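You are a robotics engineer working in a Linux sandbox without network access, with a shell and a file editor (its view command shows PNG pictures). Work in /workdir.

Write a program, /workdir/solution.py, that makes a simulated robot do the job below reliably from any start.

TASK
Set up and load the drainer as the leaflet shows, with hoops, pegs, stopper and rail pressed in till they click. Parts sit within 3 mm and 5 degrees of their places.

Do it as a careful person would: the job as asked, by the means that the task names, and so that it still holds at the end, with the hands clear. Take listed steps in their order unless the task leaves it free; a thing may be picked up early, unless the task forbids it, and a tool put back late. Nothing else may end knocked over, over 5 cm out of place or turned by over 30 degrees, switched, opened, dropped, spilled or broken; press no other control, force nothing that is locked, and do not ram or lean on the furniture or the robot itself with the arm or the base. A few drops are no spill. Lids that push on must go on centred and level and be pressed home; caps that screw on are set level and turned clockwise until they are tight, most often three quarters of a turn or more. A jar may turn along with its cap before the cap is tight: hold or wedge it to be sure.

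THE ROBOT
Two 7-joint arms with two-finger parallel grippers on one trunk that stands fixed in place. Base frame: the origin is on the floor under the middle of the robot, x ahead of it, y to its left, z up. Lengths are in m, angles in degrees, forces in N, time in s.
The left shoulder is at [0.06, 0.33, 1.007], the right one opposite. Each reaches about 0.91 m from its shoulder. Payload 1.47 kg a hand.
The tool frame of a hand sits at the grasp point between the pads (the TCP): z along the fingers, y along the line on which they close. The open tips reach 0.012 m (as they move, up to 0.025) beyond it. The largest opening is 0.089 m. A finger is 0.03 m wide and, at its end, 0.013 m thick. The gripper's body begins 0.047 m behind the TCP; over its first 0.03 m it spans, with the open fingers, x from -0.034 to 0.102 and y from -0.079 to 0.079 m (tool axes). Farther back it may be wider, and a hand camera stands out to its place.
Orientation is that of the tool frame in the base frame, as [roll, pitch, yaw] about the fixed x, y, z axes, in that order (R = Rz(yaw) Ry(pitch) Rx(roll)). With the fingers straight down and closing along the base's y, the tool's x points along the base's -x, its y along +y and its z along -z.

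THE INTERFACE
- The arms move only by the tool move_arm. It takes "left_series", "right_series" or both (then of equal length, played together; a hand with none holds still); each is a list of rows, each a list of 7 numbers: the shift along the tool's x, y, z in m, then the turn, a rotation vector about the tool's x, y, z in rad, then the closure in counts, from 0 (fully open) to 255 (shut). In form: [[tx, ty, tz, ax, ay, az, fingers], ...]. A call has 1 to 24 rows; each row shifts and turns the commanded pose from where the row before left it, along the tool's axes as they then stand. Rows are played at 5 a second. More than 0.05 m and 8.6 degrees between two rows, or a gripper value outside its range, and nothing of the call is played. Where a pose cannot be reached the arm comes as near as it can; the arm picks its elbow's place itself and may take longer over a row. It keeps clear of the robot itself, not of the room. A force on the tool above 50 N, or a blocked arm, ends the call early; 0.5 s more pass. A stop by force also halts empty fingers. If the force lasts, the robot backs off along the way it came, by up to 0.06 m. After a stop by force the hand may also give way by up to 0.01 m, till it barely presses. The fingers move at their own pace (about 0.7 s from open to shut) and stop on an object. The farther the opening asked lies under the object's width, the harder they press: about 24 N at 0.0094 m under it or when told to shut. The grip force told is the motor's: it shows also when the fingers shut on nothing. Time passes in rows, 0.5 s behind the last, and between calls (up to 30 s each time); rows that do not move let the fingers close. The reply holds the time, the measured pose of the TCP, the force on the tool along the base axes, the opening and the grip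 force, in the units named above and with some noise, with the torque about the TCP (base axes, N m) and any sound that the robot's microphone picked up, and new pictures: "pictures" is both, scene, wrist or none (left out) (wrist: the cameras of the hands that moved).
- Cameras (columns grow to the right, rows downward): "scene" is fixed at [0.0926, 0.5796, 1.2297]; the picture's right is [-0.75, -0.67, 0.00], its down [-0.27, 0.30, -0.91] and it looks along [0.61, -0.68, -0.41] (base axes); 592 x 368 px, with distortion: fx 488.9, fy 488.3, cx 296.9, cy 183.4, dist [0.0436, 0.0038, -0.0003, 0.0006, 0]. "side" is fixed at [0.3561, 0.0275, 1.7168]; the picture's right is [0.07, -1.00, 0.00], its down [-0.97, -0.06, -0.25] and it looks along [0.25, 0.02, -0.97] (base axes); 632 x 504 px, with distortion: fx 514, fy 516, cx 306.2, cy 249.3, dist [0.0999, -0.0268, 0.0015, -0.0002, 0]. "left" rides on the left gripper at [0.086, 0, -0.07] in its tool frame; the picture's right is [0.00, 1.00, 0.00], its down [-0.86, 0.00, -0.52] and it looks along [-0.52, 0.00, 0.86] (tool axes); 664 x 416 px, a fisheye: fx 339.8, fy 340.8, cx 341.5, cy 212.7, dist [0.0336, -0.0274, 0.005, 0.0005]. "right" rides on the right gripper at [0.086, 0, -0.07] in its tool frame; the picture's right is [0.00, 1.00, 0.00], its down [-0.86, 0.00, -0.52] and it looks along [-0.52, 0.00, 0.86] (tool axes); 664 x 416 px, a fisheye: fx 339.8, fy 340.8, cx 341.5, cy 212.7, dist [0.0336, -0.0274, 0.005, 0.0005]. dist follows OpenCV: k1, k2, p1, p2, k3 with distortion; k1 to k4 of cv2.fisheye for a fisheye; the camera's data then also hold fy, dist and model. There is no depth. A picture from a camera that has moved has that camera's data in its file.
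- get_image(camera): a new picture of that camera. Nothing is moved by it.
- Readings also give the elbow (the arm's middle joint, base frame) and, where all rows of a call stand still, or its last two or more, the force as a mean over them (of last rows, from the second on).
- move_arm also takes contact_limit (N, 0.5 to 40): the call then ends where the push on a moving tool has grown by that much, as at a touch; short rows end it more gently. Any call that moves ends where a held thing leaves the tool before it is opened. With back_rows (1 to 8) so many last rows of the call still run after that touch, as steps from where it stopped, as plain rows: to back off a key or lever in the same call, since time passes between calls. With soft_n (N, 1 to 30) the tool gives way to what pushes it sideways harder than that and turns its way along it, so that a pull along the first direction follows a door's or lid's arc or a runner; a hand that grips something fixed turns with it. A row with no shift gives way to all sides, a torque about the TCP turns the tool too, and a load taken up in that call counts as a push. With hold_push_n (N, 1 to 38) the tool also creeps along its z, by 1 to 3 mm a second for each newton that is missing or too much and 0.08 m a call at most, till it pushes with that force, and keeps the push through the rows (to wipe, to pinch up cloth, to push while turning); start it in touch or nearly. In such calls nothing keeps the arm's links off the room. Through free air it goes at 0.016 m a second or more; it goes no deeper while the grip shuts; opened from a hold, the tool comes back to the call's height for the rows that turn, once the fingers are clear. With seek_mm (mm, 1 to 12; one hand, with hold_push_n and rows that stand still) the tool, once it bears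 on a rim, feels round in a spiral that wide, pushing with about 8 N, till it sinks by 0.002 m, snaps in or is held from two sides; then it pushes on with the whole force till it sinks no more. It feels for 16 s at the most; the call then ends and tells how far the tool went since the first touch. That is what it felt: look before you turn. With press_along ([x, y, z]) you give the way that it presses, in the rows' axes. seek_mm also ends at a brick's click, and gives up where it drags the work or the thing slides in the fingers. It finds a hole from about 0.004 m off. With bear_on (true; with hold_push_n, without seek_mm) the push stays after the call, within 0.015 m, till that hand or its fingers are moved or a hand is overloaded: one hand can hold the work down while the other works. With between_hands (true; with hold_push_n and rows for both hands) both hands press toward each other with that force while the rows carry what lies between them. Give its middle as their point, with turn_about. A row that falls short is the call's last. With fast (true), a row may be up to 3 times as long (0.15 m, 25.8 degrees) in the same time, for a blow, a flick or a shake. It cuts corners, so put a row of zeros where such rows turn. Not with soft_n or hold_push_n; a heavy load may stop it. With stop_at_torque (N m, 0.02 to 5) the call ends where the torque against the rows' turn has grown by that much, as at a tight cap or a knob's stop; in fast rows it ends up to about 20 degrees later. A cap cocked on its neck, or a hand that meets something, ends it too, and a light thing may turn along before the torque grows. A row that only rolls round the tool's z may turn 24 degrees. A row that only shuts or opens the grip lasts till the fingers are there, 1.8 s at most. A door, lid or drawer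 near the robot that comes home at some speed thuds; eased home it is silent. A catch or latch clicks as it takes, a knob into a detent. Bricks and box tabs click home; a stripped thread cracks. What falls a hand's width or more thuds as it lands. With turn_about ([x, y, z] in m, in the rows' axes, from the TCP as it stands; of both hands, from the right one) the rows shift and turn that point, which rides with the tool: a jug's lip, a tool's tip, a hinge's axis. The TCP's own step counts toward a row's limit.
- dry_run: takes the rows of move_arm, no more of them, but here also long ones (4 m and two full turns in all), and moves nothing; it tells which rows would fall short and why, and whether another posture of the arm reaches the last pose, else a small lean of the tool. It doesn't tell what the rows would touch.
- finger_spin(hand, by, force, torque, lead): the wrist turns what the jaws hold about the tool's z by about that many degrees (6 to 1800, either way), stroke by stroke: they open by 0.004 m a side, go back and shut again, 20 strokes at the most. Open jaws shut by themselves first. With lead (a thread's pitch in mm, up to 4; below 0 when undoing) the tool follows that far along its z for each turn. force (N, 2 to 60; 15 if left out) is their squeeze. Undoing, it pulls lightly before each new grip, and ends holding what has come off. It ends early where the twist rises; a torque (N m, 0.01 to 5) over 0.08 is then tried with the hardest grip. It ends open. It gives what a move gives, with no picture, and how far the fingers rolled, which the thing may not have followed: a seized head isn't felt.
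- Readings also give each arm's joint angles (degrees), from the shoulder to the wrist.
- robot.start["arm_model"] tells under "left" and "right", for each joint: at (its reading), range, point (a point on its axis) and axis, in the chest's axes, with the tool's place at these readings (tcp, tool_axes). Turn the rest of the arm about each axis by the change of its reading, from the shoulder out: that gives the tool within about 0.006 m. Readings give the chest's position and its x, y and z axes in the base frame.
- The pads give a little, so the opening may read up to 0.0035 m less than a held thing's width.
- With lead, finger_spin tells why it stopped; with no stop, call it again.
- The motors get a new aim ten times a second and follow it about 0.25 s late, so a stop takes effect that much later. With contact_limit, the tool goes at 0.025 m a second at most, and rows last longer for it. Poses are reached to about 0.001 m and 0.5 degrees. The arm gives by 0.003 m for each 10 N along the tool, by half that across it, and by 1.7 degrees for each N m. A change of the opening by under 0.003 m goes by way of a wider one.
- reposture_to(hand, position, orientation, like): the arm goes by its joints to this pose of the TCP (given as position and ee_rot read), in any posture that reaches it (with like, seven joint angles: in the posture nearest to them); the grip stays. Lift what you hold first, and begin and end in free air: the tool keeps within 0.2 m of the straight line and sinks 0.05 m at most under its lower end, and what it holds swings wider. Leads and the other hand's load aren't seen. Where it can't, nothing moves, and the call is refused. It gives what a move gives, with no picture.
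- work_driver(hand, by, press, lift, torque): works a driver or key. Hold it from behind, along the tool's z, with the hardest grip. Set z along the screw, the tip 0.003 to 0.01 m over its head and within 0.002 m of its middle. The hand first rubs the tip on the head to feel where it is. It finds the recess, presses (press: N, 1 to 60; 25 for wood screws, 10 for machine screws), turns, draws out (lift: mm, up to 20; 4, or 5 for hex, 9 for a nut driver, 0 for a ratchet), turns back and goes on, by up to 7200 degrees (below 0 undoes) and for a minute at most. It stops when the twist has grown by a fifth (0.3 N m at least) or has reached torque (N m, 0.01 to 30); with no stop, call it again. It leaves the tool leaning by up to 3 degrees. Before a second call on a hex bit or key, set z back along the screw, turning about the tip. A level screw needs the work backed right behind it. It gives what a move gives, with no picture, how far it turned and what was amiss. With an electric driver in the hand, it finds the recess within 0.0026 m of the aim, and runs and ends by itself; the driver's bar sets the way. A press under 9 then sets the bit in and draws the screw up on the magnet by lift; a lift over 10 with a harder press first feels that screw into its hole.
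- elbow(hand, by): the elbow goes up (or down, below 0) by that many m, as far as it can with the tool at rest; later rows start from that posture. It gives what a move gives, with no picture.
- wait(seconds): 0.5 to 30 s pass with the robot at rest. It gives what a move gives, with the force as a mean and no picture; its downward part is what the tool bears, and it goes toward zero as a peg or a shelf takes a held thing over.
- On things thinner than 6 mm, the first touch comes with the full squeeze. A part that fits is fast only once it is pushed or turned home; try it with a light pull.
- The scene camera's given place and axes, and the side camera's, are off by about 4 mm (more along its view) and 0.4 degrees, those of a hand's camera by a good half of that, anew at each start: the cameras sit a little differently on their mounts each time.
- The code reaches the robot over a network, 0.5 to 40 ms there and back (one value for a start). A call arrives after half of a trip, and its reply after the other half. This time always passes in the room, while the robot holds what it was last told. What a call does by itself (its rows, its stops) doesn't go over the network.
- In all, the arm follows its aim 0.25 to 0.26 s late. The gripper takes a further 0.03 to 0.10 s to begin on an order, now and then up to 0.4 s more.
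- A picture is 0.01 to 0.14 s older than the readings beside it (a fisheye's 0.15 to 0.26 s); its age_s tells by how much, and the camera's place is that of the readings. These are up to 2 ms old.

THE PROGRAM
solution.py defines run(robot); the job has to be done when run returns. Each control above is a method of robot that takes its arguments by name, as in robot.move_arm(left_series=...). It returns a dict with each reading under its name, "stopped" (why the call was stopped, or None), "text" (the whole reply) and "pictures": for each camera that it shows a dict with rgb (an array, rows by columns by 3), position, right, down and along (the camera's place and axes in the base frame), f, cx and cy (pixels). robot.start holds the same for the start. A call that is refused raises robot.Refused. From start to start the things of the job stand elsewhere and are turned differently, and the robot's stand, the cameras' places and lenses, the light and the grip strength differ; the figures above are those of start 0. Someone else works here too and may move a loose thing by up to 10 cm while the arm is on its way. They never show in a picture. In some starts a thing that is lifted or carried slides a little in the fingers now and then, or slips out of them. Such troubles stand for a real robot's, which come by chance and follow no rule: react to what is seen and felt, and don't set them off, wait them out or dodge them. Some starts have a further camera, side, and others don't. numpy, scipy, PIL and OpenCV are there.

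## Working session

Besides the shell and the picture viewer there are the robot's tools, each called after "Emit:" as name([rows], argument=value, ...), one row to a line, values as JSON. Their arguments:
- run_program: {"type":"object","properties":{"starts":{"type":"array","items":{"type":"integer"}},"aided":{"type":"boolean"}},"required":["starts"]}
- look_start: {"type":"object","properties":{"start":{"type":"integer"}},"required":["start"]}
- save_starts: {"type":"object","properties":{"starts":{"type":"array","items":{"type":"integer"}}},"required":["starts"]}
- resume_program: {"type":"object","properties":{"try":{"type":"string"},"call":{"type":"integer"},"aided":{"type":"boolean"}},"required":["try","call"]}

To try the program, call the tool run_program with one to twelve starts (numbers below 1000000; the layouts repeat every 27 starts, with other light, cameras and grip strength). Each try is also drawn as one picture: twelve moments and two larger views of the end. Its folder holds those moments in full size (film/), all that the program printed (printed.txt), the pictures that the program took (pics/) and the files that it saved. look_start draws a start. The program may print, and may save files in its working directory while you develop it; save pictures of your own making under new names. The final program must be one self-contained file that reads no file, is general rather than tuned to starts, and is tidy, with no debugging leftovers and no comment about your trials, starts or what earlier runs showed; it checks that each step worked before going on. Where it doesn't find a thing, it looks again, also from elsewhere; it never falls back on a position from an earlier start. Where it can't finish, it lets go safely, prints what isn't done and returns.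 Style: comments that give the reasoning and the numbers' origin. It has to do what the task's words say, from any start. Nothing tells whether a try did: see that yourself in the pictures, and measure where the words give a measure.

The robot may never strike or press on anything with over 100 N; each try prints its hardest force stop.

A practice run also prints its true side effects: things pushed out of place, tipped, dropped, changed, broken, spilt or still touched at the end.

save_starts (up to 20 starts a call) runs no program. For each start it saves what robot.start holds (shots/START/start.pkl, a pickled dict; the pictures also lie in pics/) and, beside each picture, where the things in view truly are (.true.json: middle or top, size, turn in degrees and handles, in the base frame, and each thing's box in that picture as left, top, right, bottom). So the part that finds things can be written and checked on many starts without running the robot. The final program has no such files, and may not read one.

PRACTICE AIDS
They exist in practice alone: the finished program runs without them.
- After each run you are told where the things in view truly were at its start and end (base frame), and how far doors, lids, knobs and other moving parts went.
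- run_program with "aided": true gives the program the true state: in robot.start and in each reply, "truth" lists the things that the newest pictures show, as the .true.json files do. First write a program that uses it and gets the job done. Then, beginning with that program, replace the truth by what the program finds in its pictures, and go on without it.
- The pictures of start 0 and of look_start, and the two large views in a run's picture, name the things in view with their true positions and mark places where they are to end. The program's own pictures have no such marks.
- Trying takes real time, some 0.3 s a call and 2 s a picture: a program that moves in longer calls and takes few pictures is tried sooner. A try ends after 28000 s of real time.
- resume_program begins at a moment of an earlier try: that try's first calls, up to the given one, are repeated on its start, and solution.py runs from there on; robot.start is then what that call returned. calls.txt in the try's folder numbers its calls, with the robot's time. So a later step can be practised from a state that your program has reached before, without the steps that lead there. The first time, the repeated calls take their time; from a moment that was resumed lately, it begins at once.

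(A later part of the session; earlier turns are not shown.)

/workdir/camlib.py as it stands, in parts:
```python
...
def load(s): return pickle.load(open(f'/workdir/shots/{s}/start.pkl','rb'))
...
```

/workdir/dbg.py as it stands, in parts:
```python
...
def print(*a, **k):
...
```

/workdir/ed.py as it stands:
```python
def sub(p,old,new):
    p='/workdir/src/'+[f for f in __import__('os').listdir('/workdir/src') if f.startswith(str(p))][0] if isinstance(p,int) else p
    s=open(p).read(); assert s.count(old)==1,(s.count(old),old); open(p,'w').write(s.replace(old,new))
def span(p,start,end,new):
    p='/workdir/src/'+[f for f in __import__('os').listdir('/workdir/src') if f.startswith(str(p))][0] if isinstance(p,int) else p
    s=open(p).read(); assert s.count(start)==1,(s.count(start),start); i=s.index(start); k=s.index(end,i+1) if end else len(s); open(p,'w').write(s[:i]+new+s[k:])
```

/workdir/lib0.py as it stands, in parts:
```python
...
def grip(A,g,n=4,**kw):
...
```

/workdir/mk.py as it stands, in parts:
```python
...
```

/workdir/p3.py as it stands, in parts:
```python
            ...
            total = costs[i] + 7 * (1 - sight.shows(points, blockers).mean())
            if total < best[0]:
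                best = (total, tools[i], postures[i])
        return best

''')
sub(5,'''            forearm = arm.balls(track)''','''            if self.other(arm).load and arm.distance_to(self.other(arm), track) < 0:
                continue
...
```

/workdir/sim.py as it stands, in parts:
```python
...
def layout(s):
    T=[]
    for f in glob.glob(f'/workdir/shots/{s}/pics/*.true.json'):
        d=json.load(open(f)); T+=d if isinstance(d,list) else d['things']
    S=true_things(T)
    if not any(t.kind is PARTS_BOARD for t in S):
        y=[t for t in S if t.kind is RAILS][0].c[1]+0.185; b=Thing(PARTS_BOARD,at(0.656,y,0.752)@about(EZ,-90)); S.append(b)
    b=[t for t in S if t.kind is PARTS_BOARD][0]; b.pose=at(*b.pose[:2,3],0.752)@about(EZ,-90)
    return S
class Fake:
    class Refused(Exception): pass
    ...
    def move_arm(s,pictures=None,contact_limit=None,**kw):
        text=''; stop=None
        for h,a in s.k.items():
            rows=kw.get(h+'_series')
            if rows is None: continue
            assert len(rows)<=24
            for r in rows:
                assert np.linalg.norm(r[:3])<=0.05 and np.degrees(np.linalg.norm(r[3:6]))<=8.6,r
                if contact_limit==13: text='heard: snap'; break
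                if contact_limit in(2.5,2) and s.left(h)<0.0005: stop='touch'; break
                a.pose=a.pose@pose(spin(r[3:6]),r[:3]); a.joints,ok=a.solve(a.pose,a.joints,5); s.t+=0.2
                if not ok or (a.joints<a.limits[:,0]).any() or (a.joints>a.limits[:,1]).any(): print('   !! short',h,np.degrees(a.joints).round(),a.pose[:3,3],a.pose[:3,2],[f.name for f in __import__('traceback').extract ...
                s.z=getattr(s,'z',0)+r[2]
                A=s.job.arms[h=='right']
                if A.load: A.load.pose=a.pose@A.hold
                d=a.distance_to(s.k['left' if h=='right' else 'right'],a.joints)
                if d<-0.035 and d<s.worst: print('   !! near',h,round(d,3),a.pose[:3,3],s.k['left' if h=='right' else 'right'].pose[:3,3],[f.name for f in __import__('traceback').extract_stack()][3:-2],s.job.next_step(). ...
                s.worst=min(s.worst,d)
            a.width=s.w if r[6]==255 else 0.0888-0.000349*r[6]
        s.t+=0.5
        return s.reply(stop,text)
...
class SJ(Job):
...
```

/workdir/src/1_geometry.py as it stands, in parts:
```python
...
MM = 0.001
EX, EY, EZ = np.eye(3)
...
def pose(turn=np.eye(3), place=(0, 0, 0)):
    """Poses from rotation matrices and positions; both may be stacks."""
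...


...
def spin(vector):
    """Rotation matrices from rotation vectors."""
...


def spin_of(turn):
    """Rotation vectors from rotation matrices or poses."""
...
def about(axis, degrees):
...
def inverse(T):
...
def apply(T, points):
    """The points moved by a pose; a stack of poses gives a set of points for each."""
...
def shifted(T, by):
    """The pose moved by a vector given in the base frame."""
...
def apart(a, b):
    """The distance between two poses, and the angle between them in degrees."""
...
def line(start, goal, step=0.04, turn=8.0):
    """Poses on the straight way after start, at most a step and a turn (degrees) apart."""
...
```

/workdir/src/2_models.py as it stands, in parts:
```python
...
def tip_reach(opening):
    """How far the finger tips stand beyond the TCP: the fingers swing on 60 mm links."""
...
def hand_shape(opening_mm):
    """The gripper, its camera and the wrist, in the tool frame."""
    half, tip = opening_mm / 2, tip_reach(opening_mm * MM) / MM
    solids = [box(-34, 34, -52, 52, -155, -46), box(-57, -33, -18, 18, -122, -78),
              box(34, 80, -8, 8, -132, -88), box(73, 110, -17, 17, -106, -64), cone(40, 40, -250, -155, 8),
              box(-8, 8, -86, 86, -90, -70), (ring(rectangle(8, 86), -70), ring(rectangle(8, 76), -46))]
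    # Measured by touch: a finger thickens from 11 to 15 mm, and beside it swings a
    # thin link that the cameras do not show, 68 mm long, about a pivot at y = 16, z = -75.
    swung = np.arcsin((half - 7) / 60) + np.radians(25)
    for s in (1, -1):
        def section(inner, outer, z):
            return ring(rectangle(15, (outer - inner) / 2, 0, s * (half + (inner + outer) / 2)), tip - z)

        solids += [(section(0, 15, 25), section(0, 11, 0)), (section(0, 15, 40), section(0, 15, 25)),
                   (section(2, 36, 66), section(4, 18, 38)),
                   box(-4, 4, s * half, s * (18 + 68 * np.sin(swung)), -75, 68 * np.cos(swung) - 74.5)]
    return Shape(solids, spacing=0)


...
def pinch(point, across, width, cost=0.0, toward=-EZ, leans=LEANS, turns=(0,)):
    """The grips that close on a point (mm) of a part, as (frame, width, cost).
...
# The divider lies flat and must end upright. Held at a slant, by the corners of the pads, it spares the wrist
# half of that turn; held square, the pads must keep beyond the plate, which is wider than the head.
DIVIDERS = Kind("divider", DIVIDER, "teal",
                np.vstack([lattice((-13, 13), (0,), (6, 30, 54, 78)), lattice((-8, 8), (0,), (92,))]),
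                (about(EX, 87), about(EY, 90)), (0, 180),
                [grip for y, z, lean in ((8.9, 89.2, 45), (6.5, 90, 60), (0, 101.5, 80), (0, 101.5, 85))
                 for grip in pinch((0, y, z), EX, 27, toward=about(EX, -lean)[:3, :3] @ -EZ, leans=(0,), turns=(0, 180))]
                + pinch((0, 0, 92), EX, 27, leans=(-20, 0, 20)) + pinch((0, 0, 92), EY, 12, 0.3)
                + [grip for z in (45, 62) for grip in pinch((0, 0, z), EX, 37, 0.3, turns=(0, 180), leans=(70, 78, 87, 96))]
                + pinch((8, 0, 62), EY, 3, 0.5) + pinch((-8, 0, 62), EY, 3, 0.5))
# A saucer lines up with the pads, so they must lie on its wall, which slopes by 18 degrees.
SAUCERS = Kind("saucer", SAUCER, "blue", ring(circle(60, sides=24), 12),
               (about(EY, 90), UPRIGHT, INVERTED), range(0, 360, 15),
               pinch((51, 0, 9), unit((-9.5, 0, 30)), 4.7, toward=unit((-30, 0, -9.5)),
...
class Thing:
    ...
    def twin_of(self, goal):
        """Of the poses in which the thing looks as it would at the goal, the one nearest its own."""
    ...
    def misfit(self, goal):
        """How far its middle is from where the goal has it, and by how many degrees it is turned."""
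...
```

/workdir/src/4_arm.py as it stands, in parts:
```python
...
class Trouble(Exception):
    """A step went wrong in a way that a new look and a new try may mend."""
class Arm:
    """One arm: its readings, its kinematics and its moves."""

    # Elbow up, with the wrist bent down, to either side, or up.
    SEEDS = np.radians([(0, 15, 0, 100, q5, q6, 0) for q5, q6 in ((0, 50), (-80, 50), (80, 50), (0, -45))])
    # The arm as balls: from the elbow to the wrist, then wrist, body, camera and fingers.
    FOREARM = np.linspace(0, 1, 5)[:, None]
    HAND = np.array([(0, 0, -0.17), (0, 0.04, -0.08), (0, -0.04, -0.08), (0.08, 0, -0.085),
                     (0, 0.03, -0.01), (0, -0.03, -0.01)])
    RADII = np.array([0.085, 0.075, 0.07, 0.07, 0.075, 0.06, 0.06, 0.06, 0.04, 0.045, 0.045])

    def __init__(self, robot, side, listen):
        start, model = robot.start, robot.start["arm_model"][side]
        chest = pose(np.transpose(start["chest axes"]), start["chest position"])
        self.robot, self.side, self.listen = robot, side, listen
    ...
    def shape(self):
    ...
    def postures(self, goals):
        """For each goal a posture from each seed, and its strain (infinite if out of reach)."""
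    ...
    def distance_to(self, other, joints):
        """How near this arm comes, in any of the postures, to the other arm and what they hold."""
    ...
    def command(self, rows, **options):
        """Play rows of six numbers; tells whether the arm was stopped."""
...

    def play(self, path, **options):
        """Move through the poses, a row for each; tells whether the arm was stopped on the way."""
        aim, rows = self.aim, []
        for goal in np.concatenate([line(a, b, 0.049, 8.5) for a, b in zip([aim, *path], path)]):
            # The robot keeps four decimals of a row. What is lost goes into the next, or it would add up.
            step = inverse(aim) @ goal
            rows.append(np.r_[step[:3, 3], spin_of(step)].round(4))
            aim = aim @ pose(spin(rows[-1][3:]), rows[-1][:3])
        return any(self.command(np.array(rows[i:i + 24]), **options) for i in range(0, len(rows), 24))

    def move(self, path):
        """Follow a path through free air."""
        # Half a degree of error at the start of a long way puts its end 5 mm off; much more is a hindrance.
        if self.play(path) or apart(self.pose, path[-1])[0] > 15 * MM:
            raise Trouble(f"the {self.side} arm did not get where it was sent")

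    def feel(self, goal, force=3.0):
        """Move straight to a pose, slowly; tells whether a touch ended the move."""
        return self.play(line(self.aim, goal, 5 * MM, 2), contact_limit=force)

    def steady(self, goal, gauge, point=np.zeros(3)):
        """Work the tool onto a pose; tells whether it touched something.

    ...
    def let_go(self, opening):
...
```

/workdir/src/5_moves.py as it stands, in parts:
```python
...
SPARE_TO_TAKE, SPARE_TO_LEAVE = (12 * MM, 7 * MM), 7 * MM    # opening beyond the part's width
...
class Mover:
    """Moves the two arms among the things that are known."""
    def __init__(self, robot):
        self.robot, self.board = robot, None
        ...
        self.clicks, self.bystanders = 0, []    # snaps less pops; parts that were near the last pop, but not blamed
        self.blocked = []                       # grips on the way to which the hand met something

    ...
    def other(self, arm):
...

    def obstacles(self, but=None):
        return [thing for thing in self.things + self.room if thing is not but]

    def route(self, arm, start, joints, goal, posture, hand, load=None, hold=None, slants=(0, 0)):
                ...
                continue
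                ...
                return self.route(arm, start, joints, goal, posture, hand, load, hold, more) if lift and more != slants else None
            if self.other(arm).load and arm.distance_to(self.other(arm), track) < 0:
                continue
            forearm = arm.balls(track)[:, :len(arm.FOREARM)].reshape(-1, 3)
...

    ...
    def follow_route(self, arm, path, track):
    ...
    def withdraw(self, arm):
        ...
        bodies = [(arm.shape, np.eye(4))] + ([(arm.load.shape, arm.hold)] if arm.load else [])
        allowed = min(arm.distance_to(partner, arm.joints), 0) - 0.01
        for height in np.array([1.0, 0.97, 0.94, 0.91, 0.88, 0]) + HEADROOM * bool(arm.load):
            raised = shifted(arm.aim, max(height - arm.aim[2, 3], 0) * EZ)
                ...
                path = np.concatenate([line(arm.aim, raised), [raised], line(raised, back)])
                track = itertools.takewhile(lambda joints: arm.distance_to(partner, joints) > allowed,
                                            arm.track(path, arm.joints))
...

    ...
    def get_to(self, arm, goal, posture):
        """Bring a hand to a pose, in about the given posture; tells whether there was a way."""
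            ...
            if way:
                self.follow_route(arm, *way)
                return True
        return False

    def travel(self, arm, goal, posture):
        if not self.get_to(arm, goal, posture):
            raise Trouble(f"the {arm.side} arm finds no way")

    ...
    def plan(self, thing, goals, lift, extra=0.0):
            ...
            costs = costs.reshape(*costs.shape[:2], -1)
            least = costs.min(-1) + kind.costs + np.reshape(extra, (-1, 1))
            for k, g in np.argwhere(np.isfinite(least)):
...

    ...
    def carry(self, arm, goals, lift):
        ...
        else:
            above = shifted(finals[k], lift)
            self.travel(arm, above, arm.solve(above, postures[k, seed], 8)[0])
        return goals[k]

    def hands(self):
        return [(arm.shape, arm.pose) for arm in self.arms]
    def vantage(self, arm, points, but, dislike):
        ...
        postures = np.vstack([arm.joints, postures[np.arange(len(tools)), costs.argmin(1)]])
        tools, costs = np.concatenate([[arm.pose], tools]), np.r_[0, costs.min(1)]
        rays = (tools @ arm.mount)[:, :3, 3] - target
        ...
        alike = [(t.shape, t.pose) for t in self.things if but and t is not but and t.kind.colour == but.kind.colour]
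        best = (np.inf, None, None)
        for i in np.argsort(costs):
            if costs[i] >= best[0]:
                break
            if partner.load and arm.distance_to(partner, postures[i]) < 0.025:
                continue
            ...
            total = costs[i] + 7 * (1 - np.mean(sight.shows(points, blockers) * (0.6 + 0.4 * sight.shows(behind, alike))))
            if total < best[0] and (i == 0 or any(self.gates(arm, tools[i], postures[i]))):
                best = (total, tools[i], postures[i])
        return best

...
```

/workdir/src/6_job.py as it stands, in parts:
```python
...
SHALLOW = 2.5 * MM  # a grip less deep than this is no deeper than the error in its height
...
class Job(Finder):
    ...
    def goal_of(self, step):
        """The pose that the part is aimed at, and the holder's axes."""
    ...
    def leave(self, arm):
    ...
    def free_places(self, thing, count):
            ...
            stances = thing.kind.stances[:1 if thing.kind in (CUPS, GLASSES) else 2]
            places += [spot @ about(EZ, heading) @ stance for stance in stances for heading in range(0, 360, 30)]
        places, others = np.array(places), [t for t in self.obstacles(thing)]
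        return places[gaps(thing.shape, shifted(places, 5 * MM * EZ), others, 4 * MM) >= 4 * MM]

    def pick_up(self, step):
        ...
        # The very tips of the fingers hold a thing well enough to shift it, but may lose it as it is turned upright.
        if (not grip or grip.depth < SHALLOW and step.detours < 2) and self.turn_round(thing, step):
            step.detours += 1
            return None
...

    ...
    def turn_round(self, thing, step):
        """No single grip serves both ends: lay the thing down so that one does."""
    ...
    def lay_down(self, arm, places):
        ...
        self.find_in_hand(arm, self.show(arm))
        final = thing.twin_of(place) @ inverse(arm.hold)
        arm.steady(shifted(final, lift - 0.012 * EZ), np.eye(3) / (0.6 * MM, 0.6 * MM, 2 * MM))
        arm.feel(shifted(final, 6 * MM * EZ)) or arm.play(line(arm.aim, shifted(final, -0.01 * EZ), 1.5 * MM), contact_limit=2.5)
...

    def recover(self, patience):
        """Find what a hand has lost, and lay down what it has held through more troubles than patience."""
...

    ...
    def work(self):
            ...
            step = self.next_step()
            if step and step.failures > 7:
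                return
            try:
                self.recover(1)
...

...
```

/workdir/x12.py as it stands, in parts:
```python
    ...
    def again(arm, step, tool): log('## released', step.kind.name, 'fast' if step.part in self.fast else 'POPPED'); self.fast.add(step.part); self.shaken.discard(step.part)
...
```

```bash
cd /workdir; cat > e12.py <<'EOF'
from ed import *
sub(4,'''    # The arm as balls: from the elbow to the wrist, then wrist, body, camera and fingers.
''','''    # The arm as balls: from the elbow to the wrist, then wrist, body, camera and fingers. The robot
    # swerves where a hand's middle comes within 0.165 m of the other forearm's axis; the radii allow for that.
''')
sub(4,'RADII = np.array([0.085, 0.075, 0.07, 0.07, 0.075, 0.06, 0.06, 0.06, 0.04, 0.045, 0.045])','RADII = np.array([0.11, 0.1, 0.1, 0.1, 0.1, 0.07, 0.06, 0.06, 0.04, 0.045, 0.045])')
span(4,'    def play(self, path','    def feel(self','''    def play(self, path, **options):
        """Move through the poses, a row for each; tells whether the arm was stopped on the way."""
        aim, rows = self.aim, []
        goals = np.concatenate([line(a, b, 0.049, 8.5) for a, b in zip([aim, *path], path)])
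        for goal in goals[:24]:
            # The robot keeps four decimals of a row. What is lost goes into the next, or it would add up.
            step = inverse(aim) @ goal
            rows.append(np.r_[step[:3, 3], spin_of(step)].round(4))
            aim = aim @ pose(spin(rows[-1][3:]), rows[-1][:3])
        return self.command(np.array(rows), **options) or len(goals) > 24 and self.play(goals[24:], **options)

    def move(self, path):
        """Follow a path through free air."""
        if self.play(path):
            raise Trouble(f"the {self.side} arm was stopped on its way")

    def is_at(self, goal):
        """Half a degree of error at the start of a long way puts its end 5 mm off; much more is a hindrance."""
        distance, angle = apart(self.pose, goal)
        return distance < 15 * MM and angle < 5

''')
sub(5,'''        if not self.get_to(arm, goal, posture):
            raise Trouble(f"the {arm.side} arm finds no way")''','''        if not (self.get_to(arm, goal, posture) and arm.is_at(goal)):
            raise Trouble(f"the {arm.side} arm does not get where it is sent")''')
sub(5,'''        if way:
            self.follow_route(arm, *way)
        else:
            above = shifted(finals[k], lift)
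            self.travel(''','''        above = shifted(finals[k], lift)
        if way:
            self.follow_route(arm, *way)
        if not arm.is_at(above):
            self.travel(''')
sub(5,'''            if self.other(arm).load and arm.distance_to(self.other(arm), track) < 0:
''','''            if self.other(arm).load and arm.distance_to(self.other(arm), track) < self.leeway(arm, joints):
''')
sub(5,'''        allowed = min(arm.distance_to(partner, arm.joints), 0) - 0.01
''','''        leeway = self.leeway(arm, arm.joints)
''')
sub(5,'> allowed,','> leeway,')
sub(5,'''    def obstacles(self''','''    def leeway(self, arm, joints):
        """How near the other arm this one may come on a way from the posture: if it is too near, hardly nearer."""
        return min(arm.distance_to(self.other(arm), joints) - 0.01, 0)

    def dither(self, costs):
        """Blur the costs of a choice, so that what has failed twice is not chosen again and again."""
        return costs + 0.5 * max(self.setbacks - 1, 0) * self.dice.random(costs.shape)

    def obstacles(self''')
sub(5,'''        self.blocked = [] ''','''        self.setbacks, self.dice = 0, np.random.default_rng(0)      # failures of the step in hand
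        self.blocked = [] ''')
sub(5,'least = costs.min(-1) + kind.costs + np.reshape(extra, (-1, 1))','least = self.dither(costs.min(-1)) + kind.costs + np.reshape(extra, (-1, 1))')
sub(5,'np.r_[0, costs.min(1)]','self.dither(np.r_[0, costs.min(1)])')
sub(6,'''            if step and step.failures > 7:
                return
''','''            self.setbacks = step.failures if step else 0
            if self.setbacks > 9:
                return
''')
span(6,'''        final = thing.twin_of(place) @ inverse(arm.hold)
''','    def recover','''        for aside in (0, 0.8, -0.8, 1.6, -1.6):     # a rack is only 2 mm wider than a saucer
            final = shifted(thing.twin_of(place) @ inverse(arm.hold), aside * MM * self.board.pose[:3, 0])
            arm.move(line(arm.aim, shifted(arm.aim, (shifted(final, lift) - arm.aim)[2, 3] * EZ)))
            arm.steady(shifted(final, lift - 0.012 * EZ), np.eye(3) / (0.6 * MM, 0.6 * MM, 2 * MM))
            if not arm.feel(shifted(final, 6 * MM * EZ)):
                arm.play(line(arm.aim, shifted(final, -0.01 * EZ), 1.5 * MM), contact_limit=2.5)
            if (arm.pose - final)[2, 3] < 0.012:
                break
        arm.let_go(arm.width + SPARE_TO_LEAVE)
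        self.leave(arm)

''')
EOF
python3 e12.py; export OMP_NUM_THREADS=1 OPENBLAS_NUM_THREADS=1; sed -i 's/if d<-0.035 and/if d<-0.02 and/' sim.py; (timeout 280 python3 sim.py 5 v > o1.txt 2>&1 &  timeout 280 python3 sim.py 23 v > o2.txt 2>&1; wait); cat o1.txt o2.txt | sed 's/tool z.*obs//'
```

```text
   hoop left cost 0.1 w12+12  2 [-0.   -0.28  0.1 ] 0.94 t78 rep 4
   hoop left cost 1.0 w50+12  2 [-0.3  -0.    0.05] 0.98 t115 rep 4
   hoop right cost 1.0 w50+12  2 [-0.3  -0.    0.05] 0.98 t161 rep 6
   peg right cost 0.3 w14+12  2 [-0.26  0.15  0.05] 0.99 t200 rep 6
   peg right cost 0.1 w14+12  2 [-0.07  0.27  0.1 ] 0.91 t238 rep 6
   stopper right cost 1.3 w18+12  2 [-0.17  0.17  0.04] 0.25 t269 rep 6
   rail right cost 0.0 w5+12  2 [-0.07  0.27  0.1 ] 0.91 t303 rep 7
   cup right cost 0.7 w57+12  2 [0.   0.3  0.06] 0.98 t341 rep 7
   divider right cost 4.3 w27+12  2 [ 0.    0.3  -0.02] 1.00 t374 rep 7
   saucer left cost 0.2 w5+12  2 [ 0.14 -0.24  0.1 ] 0.65 t409 rep 7
   saucer left cost 0.2 w5+12  2 [ 0.14 -0.21  0.1 ] 0.61 t434 rep 7
   glass right cost 0.5 w49+12  2 [-0.26  0.15  0.06] 0.95 t475 rep 7
   glass right cost 0.4 w49+12  2 [-0.14  0.24  0.11] 0.90 t521 rep 7
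5 done 13 t 566 rep 8 cpu 58 arms 0.009 hooL0.1 hooL1.0 hooR1.0 pegR0.3 pegR0.1 stoR1.3 raiR0.0 cupR0.7 divR4.3 sauL0.2 sauL0.2 glaR0.5 glaR0.4
```

```bash
cd /workdir; export OMP_NUM_THREADS=1 OPENBLAS_NUM_THREADS=1; grep "^23 \|^5 " sa0.txt sa1.txt; (timeout 200 python3 -u sim.py 23 v > o2.txt 2>&1 & timeout 200 python3 -u sim.py 8 v > o1.txt 2>&1; wait); cat o2.txt o1.txt | sed 's/tool z.*obs//' | cut -c1-200 | head -50
```

```text
sa1.txt:5 done 13 t 567 rep 9 cpu 50 arms 0.019 hooL0.1 hooL1.0 hooR1.0 pegR0.3 pegR0.1 stoR1.3 raiR0.0 cupR0.7 divR4.3 sauL0.2 sauL0.2 glaR0.5 glaR0.4
sa1.txt:23 done 13 t 567 rep 9 cpu 55 arms 0.012 hooL0.1 hooR1.0 hooR0.8 pegR0.3 pegR0.1 stoR3.8 raiR0.0 cupR1.0 divR2.4 sauR0.2 sauR0.3 glaR0.2 glaR0.4
   hoop left cost 0.1 w12+12  2 [-0.   -0.28  0.1 ] 0.94 t70 rep 3
   hoop right cost 1.0 w50+12  2 [-0.3  -0.    0.05] 0.98 t111 rep 4
   hoop right cost 0.8 w50+12  2 [-0.3  -0.    0.05] 0.98 t149 rep 4
   peg right cost 0.3 w14+12  2 [-0.26  0.15  0.05] 0.85 t188 rep 4
   peg right cost 0.1 w14+12  2 [-0.07  0.27  0.1 ] 0.91 t226 rep 4
   hoop left cost 0.1 w12+12  2 [-0.   -0.28  0.1 ] 0.94 t76 rep 4
   hoop left cost 1.0 w50+12  2 [-0.27 -0.07  0.1 ] 0.91 t122 rep 6
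   hoop right cost 1.0 w50+12  2 [-0.3  -0.    0.05] 0.98 t166 rep 7
   peg right cost 0.3 w14+12  2 [-0.26  0.15  0.05] 0.99 t205 rep 7
   peg right cost 0.1 w14+12  2 [-0.07  0.27  0.1 ] 0.91 t242 rep 7
   stopper right cost 1.7 w18+12  2 [-0.21  0.21  0.05] 0.95 t279 rep 8
   rail right cost 0.2 w5+12  2 [-0.07  0.27  0.1 ] 0.91 t305 rep 8
   cup right cost 2.5 w74+12  2 [-0.28  0.    0.11] 0.93 t350 rep 9
   divider right cost 2.4 w27+12  2 [-0.08  0.29  0.02] 0.96 t417 rep 9
   saucer left cost 0.2 w5+12  2 [ 0.14 -0.24  0.1 ] 0.66 t458 rep 11
   saucer left cost 0.2 w5+12  2 [ 0.   -0.37  0.07] 0.81 t492 rep 11
   glass right cost 0.5 w49+12  2 [-0.26  0.15  0.06] 0.95 t535 rep 11
   glass right cost 0.4 w49+12  2 [-0.21  0.21  0.06] 0.85 t581 rep 11
8 done 13 t 620 rep 11 cpu 110 arms 0.024 hooL0.1 hooL1.0 hooR1.0 pegR0.3 pegR0.1 stoR1.7 raiR0.2 cupR2.5 divR2.4 sauL0.2 sauL0.2 glaR0.5 glaR0.4
```

```bash
cd /workdir; export OMP_NUM_THREADS=1 OPENBLAS_NUM_THREADS=1; cat > t72.py <<'EOF'
import faulthandler; faulthandler.dump_traceback_later(70,exit=True)
from sim import *
import sim; sim.V=True
r=Fake(23); j=SJ(r); r.job=j; j.n=23; j.costs=[]
old=Mover.gates; cnt=[0]
def gates(s,arm,goal,posture):
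    g=list(itertools.islice(old(s,arm,goal,posture),1))
    if not g and cnt[0]<12:
        cnt[0]+=1; p=s.other(arm); print('nogate',arm.side,goal[:3,3],'d_goal %.3f d_now %.3f'%(arm.distance_to(p,posture),arm.distance_to(p,arm.joints)),arm.pose[:3,3],p.pose[:3,3],p.pose[:3,2],flush=True)
    yield from g
    if g: yield from itertools.islice(old(s,arm,goal,posture),1,None)
Mover.gates=gates
j.work()
EOF
python3 -u t72.py 2>&1 | sed 's/tool z.*obs//' | cut -c1-200 | tail -32
```

```text
   hoop left cost 0.1 w12+12  2 [-0.   -0.28  0.1 ] 0.94 t70 rep 3
   hoop right cost 1.0 w50+12  2 [-0.3  -0.    0.05] 0.98 t111 rep 4
   hoop right cost 0.8 w50+12  2 [-0.3  -0.    0.05] 0.98 t149 rep 4
   peg right cost 0.3 w14+12  2 [-0.26  0.15  0.05] 0.85 t188 rep 4
   peg right cost 0.1 w14+12  2 [-0.07  0.27  0.1 ] 0.91 t226 rep 4
Timeout (0:01:10)!
Thread 0x00007f4dd4b4c780 (most recent call first):
  File "sol", line 488 in gaps
  File "sol", line 1248 in clearance
  File "sol", line 1276 in squeeze
  File "sol", line 1291 in plan
  File "sol", line 2055 in turn_round
  File "sol", line 2011 in pick_up
  File "sol", line 2047 in do
  File "sol", line 2128 in work
  File "/workdir/t72.py", line 13 in <module>
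```

```bash
cd /workdir; cat > e13.py <<'EOF'
from ed import *
sub(6,'''        if (not grip or grip.depth < SHALLOW and step.detours < 2) and self.turn_round(thing, step):
''','''        risky = grip and grip.depth < SHALLOW and thing.misfit(self.goal_of(step)[0])[1] > 45 and thing.pose[2, 2] < 0.7
        if (not grip or risky and step.detours < 2) and self.turn_round(thing, step):
'''.replace(' and thing.misfit(self.goal_of(step)[0])[1] > 45',''))
sub(6,'''            places += [spot @ about(EZ, heading) @ stance for stance in stances for heading in range(0, 360, 30)]
''','''            places += [spot @ about(EZ, heading) @ stance for stance in stances
                       for heading in range(0, 1 if thing.kind.round and stance[2, 2] > 0.9 else 360, 30)]
''')
sub(5,'''        best = (np.inf, None, None)
        for i in np.argsort(costs):
            if costs[i] >= best[0]:
                break
''','''        best, failures = (np.inf, None, None), 0
        for i in np.argsort(costs):
            if costs[i] >= best[0] or failures > 40:
                break
''')
sub(5,'''            if total < best[0] and (i == 0 or any(self.gates(arm, tools[i], postures[i]))):
                best = (total, tools[i], postures[i])
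''','''            if total < best[0]:
                if i == 0 or any(self.gates(arm, tools[i], postures[i])):
                    best = (total, tools[i], postures[i])
                else:
                    failures += 1
''')
EOF
python3 e13.py; export OMP_NUM_THREADS=1 OPENBLAS_NUM_THREADS=1; cat > simtwo.sh <<'EOF'
export OMP_NUM_THREADS=1 OPENBLAS_NUM_THREADS=1
(for n in 0 2 4 6 8 10 12 14 16 18 20 22 24 26; do timeout 400 nice -n 19 python3 -u sim.py $n v 2>&1 | uniq; done > sb0.txt) &
(for n in 23 1 3 5 7 9 13 15 17 19 21 25; do timeout 400 nice -n 19 python3 -u sim.py $n v 2>&1 | uniq; done > sb1.txt); wait
EOF
nohup sh simtwo.sh > /dev/null 2>&1 &
sleep 1; ls shots/11/pics; cat t53.py | head -30
```

```text
000_left.json
000_left.png
000_left.true.json
000_right.json
000_right.png
000_right.true.json
000_scene.json
000_scene.png
000_scene.true.json
000_side.json
000_side.png
000_side.true.json
from sim import *
for n in range(27):
    S=layout(n); b=[t for t in S if t.kind is PARTS_BOARD][0]
    out=[]
    for k in (STOPPERS,CUPS,DIVIDERS):
        t=[t for t in S if t.kind is k][0]
        out.append('%s %s b%s'%(k.name,(t.middle*1e3).round(),(apply(inverse(b.pose),t.middle)*1e3).round()))
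    print(n,*out)
```

Emit:
look_start(start=11)

```text
time_s: 0.0
left_position: [0.4537, 0.664, 1.0022]
left_ee_rot: [180.0, 0.0, 180.0]
left_contact_force: [-0.2, -0.3, -0.6]
left_torque: [0.03, -0.01, -0.03]
left_gripper_width: 0.0885
left_grasp_force: 0.1
left_joint angles: [-37.2, 7.7, -3.4, 101.7, 0.5, 70.5, 139.3]
left_elbow: [0.1284, 0.3879, 1.2908]
right_position: [0.4236, -0.187, 1.0429]
right_ee_rot: [180.0, 0.1, -180.0]
right_contact_force: [0.1, -0.1, 0.2]
right_torque: [-0.02, 0.03, -0.05]
right_gripper_width: 0.0888
right_grasp_force: 0.1
right_joint angles: [82.7, -29.2, -49.2, 121.0, -22.1, 79.8, -138.4]
right_elbow: [0.0846, -0.4476, 1.279]
chest position: [-0.0001, 0.0002, 1.0069]
chest axes: [[1.0, 0.0, 0.0], [0.0, 1.0, 0.0], [0.0, 0.0, 1.0]]
pictures: runs/052_start11/pics/000_scene.png, runs/052_start11/pics/000_right.png, runs/052_start11/pics/000_left.png, runs/052_start11/pics/000_side.png
```

View /workdir/runs/052_start11/pics/000_side.png

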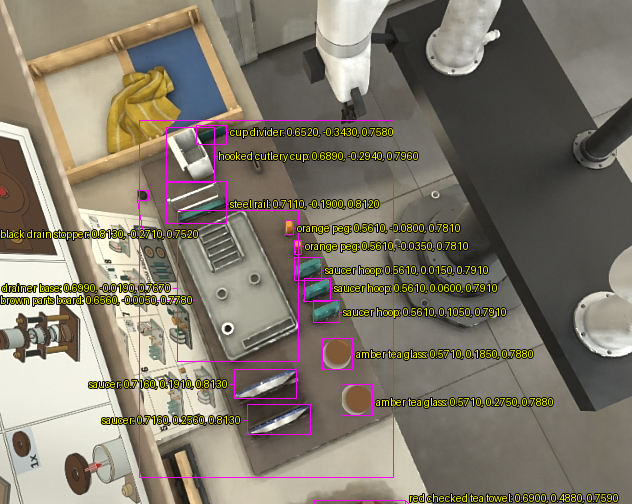

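```bash
cd /workdir; python3 - <<'EOF'
import json,glob,cv2,numpy as np
for f in sorted(glob.glob('shots/11/pics/*.true.json')):
    d=json.load(open(f)); T=d if isinstance(d,list) else d['things']
    for t in T:
        if t['name'] in('cup divider','hooked cutlery cup','brown parts board','drainer base','black drain stopper'): print(f[-16:],t)
a=cv2.imread('shots/11/pics/000_side.png'); b=cv2.imread('shots/11/pics/000_right.png'); c=cv2.imread('shots/11/pics/000_scene.png')
print(a.shape,b.shape,c.shape)
EOF
```

```text
0_left.true.json {'name': 'drainer base', 'centre': [0.699, -0.019, 0.767], 'size': [0.27, 0.15, 0.03], 'yaw': 93.0, 'tilt': 0, 'foot_top_z': [0.752, 0.782], 'box': [-41, 239, 43, 314]}
0_left.true.json {'name': 'hooked cutlery cup', 'centre': [0.689, -0.294, 0.796], 'size': [0.057, 0.074, 0.088], 'yaw': 6.0, 'tilt': 0, 'foot_top_z': [0.752, 0.839], 'box': [-47, 252, -39, 269]}
0_left.true.json {'name': 'cup divider', 'centre': [0.652, -0.343, 0.758], 'size': [0.037, 0.012, 0.099], 'yaw': 62.0, 'tilt': 90, 'foot_top_z': [0.74, 0.777]}
0_left.true.json {'name': 'black drain stopper', 'centre': [0.813, -0.271, 0.752], 'size': [0.018, 0.018, 0.024], 'yaw': 165.0, 'tilt': 0, 'foot_top_z': [0.74, 0.764], 'box': [-26, 291, -16, 305]}
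0_left.true.json {'name': 'brown parts board', 'centre': [0.656, -0.005, 0.778], 'size': [0.66, 0.28, 0.077], 'yaw': -90.0, 'tilt': 0, 'foot_top_z': [0.74, 0.817], 'box': [-47, 178, 150, 357]}
_right.true.json {'name': 'drainer base', 'centre': [0.699, -0.019, 0.767], 'size': [0.27, 0.15, 0.03], 'yaw': 93.0, 'tilt': 0, 'foot_top_z': [0.752, 0.782], 'box': [363, 250, 543, 338]}
_right.true.json {'name': 'hooked cutlery cup', 'centre': [0.689, -0.294, 0.796], 'size': [0.057, 0.074, 0.088], 'yaw': 6.0, 'tilt': 0, 'foot_top_z': [0.752, 0.839], 'box': [226, 274, 297, 352]}
_right.true.json {'name': 'cup divider', 'centre': [0.652, -0.343, 0.758], 'size': [0.037, 0.012, 0.099], 'yaw': 62.0, 'tilt': 90, 'foot_top_z': [0.74, 0.777], 'box': [222, 238, 242, 303]}
_right.true.json {'name': 'black drain stopper', 'centre': [0.813, -0.271, 0.752], 'size': [0.018, 0.018, 0.024], 'yaw': 165.0, 'tilt': 0, 'foot_top_z': [0.74, 0.764], 'box': [289, 335, 298, 349]}
_right.true.json {'name': 'brown parts board', 'centre': [0.656, -0.005, 0.778], 'size': [0.66, 0.28, 0.077], 'yaw': -90.0, 'tilt': 0, 'foot_top_z': [0.74, 0.817], 'box': [222, 181, 653, 356]}
_scene.true.json {'name': 'drainer base', 'centre': [0.699, -0.019, 0.767], 'size': [0.27, 0.15, 0.03], 'yaw': 93.0, 'tilt': 0, 'foot_top_z': [0.752, 0.782], 'box': [257, 215, 338, 250]}
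_scene.true.json {'name': 'hooked cutlery cup', 'centre': [0.689, -0.294, 0.796], 'size': [0.057, 0.074, 0.088], 'yaw': 6.0, 'tilt': 0, 'foot_top_z': [0.752, 0.839], 'box': [329, 185, 354, 219]}
_scene.true.json {'name': 'cup divider', 'centre': [0.652, -0.343, 0.758], 'size': [0.037, 0.012, 0.099], 'yaw': 62.0, 'tilt': 90, 'foot_top_z': [0.74, 0.777], 'box': [354, 206, 375, 217]}
_scene.true.json {'name': 'black drain stopper', 'centre': [0.813, -0.271, 0.752], 'size': [0.018, 0.018, 0.024], 'yaw': 165.0, 'tilt': 0, 'foot_top_z': [0.74, 0.764], 'box': [299, 209, 303, 216]}
_scene.true.json {'name': 'brown parts board', 'centre': [0.656, -0.005, 0.778], 'size': [0.66, 0.28, 0.077], 'yaw': -90.0, 'tilt': 0, 'foot_top_z': [0.74, 0.817], 'box': [161, 210, 403, 310]}
0_side.true.json {'name': 'drainer base', 'centre': [0.699, -0.019, 0.767], 'size': [0.27, 0.15, 0.03], 'yaw': 93.0, 'tilt': 0, 'foot_top_z': [0.752, 0.782], 'box': [177, 210, 298, 361]}
0_side.true.json {'name': 'hooked cutlery cup', 'centre': [0.689, -0.294, 0.796], 'size': [0.057, 0.074, 0.088], 'yaw': 6.0, 'tilt': 0, 'foot_top_z': [0.752, 0.839], 'box': [166, 127, 214, 182]}
0_side.true.json {'name': 'cup divider', 'centre': [0.652, -0.343, 0.758], 'size': [0.037, 0.012, 0.099], 'yaw': 62.0, 'tilt': 90, 'foot_top_z': [0.74, 0.777], 'box': [196, 125, 226, 144]}
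0_side.true.json {'name': 'black drain stopper', 'centre': [0.813, -0.271, 0.752], 'size': [0.018, 0.018, 0.024], 'yaw': 165.0, 'tilt': 0, 'foot_top_z': [0.74, 0.764], 'box': [137, 190, 148, 200]}
0_side.true.json {'name': 'brown parts board', 'centre': [0.656, -0.005, 0.778], 'size': [0.66, 0.28, 0.077], 'yaw': -90.0, 'tilt': 0, 'foot_top_z': [0.74, 0.817], 'box': [139, 120, 393, 477]}
(504, 632, 3) (416, 664, 3) (368, 592, 3)
```

```bash
cd /workdir; cat > e14.py <<'EOF'
from ed import *
sub(2,'''                + pinch((8, 0, 62), EY, 3, 0.5) + pinch((-8, 0, 62), EY, 3, 0.5))
''','''                + pinch((8, 0, 62), EY, 3, 0.5) + pinch((-8, 0, 62), EY, 3, 0.5)
                + [grip for s in (1, -1) for y in (0, 9, -9)
                   for grip in pinch((18.5 * s, y, 42), EZ, 84, 2.5, toward=-s * EX, leans=(0,))])
''')
sub(2,'''which is wider than the head.
''','''which is wider than the head.
# On its edge in a gap, it can be taken only end to end, by the 5 mm of the plate that stand above the head.
''')
sub(2,'''    half, tip = opening_mm / 2, tip_reach(opening_mm * MM) / MM
''','''    half = min(opening_mm, 89) / 2
    tip = tip_reach(2 * half * MM) / MM
''')
sub('/workdir/sim.py','''    return S
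''','''    if s==11:
        d=[t for t in S if t.kind is DIVIDERS][0]; T=about(EZ,int(os.environ.get('H',0)))@about(EY,90); d.pose=shifted(T,d.c-apply(T,d.shape.middle))
    return S
''')
EOF
python3 e14.py; export OMP_NUM_THREADS=1 OPENBLAS_NUM_THREADS=1; timeout 560 python3 -u sim.py 11 v 2>&1 | cut -c1-220; grep -h "done\|!!" sb0.txt sb1.txt | cut -c1-200
```

```text
   hoop right cost 0.1 w12+12 tool z[ 0.17  0.   -0.98] x[0.98 0.   0.17] q[ 36  33   5  93 -13  46  48] -> z [ 0.17  0.01 -0.98] x [0.98 0.05 0.17] [16 38  3 82 -6 51 18] obs 2 [-0.    0.28  0.1 ] 0.94 t79 rep 4
   hoop right cost 0.6 w50+12 tool z[-0.    0.17 -0.98] x[-0.   -0.98 -0.17] q[ 42  40  -4  82  13  52 121] -> z [-0.01  0.17 -0.98] x [ 0.05 -0.98 -0.17] [21 47 -7 66 16 66 97] obs 2 [-0.27  0.07  0.1 ] 0.89 t120 rep 5
   hoop right cost 0.7 w50+12 tool z[-0.    0.17 -0.98] x[ 0.   -0.98 -0.17] q[ 36  30  -5  98  15  47 112] -> z [-0.01  0.17 -0.98] x [ 0.05 -0.98 -0.17] [ 23  49  -6  62  16  67 100] obs 2 [-0.27  0.07  0.1 ] 0.89 t159
   peg left cost 0.0 w14+12 tool z[ 0.17  0.   -0.98] x[ 0.98 -0.    0.17] q[42 38 -2 90 -8 45 47] -> z [ 0.17  0.01 -0.98] x [0.98 0.05 0.17] [33 45 -2 74 -5 53 37] obs 2 [-0.08 -0.29  0.05] 0.94 t200 rep 9
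   peg left cost 0.2 w14+12 tool z[ 0.3  -0.17 -0.94] x[ 0.81 -0.47  0.34] q[ 32  27   4 113 -11  20  15] -> z [ 0.3  -0.16 -0.94] x [ 0.84 -0.43  0.34] [24 50  5 70 -5 41  2] obs 2 [-0.   -0.36  0.13] 0.84 t228 rep 9
   stopper right cost 2.3 w18+12 tool z[ 0.33 -0.09 -0.94] x[ 0.91 -0.24  0.34] q[ 22  61 -28  64  23  41  12] -> z [ 0.29  0.19 -0.94] x [0.79 0.51 0.34] [ 35  66 -15  46  18  50 -11] obs 2 [-0.25  0.25  0.13] 0.92 t265
   rail right cost 0.3 w5+12 tool z[ 0.34 -0.   -0.94] x[0.94 0.   0.34] q[15 29 -2 98 -6 33 18] -> z [ 0.34  0.02 -0.94] x [0.94 0.05 0.34] [ 38  49   0  60 -14  55  41] obs 2 [-0.08  0.3   0.22] 0.80 t311 rep 11
   cup right cost 0.6 w57+12 tool z[ 0.04 -0.34 -0.94] x[ 0.1  -0.93  0.34] q[ 26  41 -22  83  -7  59  96] -> z [ 0.34  0.02 -0.94] x [0.94 0.05 0.34] [ 36  44  -2  69 -12  51  38] obs 2 [-0.08  0.29  0.06] 0.96 t343 rep
   divider right cost 2.8 w12+12 tool z[-0.15 -0.09 -0.98] x[ 0.85  0.49 -0.17] q[  8  53   3  64  -6  72 -18] -> z [-0.05  0.98 -0.17] x [-0.01  0.17  0.98] [  -9   53   38   75   61   58 -115] obs 2 [-0.06  0.23  0.01]
   saucer left cost 1.1 w5+12 tool z[ 0.67  0.29 -0.68] x[-0.71 -0.01 -0.71] q[ 19  36   9 102  96 -39 101] -> z [ 0.69 -0.38 -0.61] x [0.7  0.16 0.7 ] [ 65  36 -28  97  59   0 -10] obs 2 [ 0.   -0.19  0.23] 0.87 t450 re
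   saucer left cost 1.3 w5+12 tool z[ 0.48  0.29 -0.83] x[-0.87 -0.01 -0.5 ] q[  20   26   -2  104  -46   35 -121] -> z [ 0.5  -0.42 -0.76] x [0.86 0.13 0.49] [35 28 -2 96 19 16 18] obs 2 [ 0.   -0.19  0.23] 0.90 t492 re
   glass right cost 0.3 w49+12 tool z[ 0.09  0.15 -0.98] x[0.49 0.85 0.17] q[ 34  54  19  62 -15  56  -9] -> z [ 0.04  0.17 -0.98] x [0.2  0.96 0.17] [ 10  43  24  70  -9  63 -47] obs 2 [-0.3  -0.    0.06] 0.96 t530 rep 
   glass left cost 1.7 w49+12 tool z[ 0.3  -0.17 -0.94] x[ 0.81 -0.47  0.34] q[  6  10  -1 134  25  20 -47] -> z [ 0.19 -0.29 -0.94] x [ 0.51 -0.79  0.34] [ 21  49   5  59   8  55 -37] obs 2 [-0.26 -0.15  0.06] 0.98 t578
11 done 13 t 619 rep 15 cpu 116 arms 0.002 hooR0.1 hooR0.6 hooR0.7 pegL0.0 pegL0.2 stoR2.3 raiR0.3 cupR0.6 divR2.8 sauL1.1 sauL1.3 glaR0.3 glaL1.7
0 done 13 t 545 rep 6 cpu 66 arms 0.023 hooL0.1 hooL0.7 hooL0.9 pegL0.2 pegL0.1 stoR0.7 raiR0.0 cupR1.2 divR2.3 sauL0.2 sauL0.2 glaR1.7 glaR0.5
23 done 13 t 567 rep 9 cpu 57 arms 0.012 hooL0.1 hooR1.0 hooR0.8 pegR0.3 pegR0.1 stoR3.8 raiR0.0 cupR1.0 divR2.4 sauR0.2 sauR0.3 glaR0.2 glaR0.4
```

```bash
cd /workdir; LIMIT=2400 python3 mk.py
```

```text
(no output)
```

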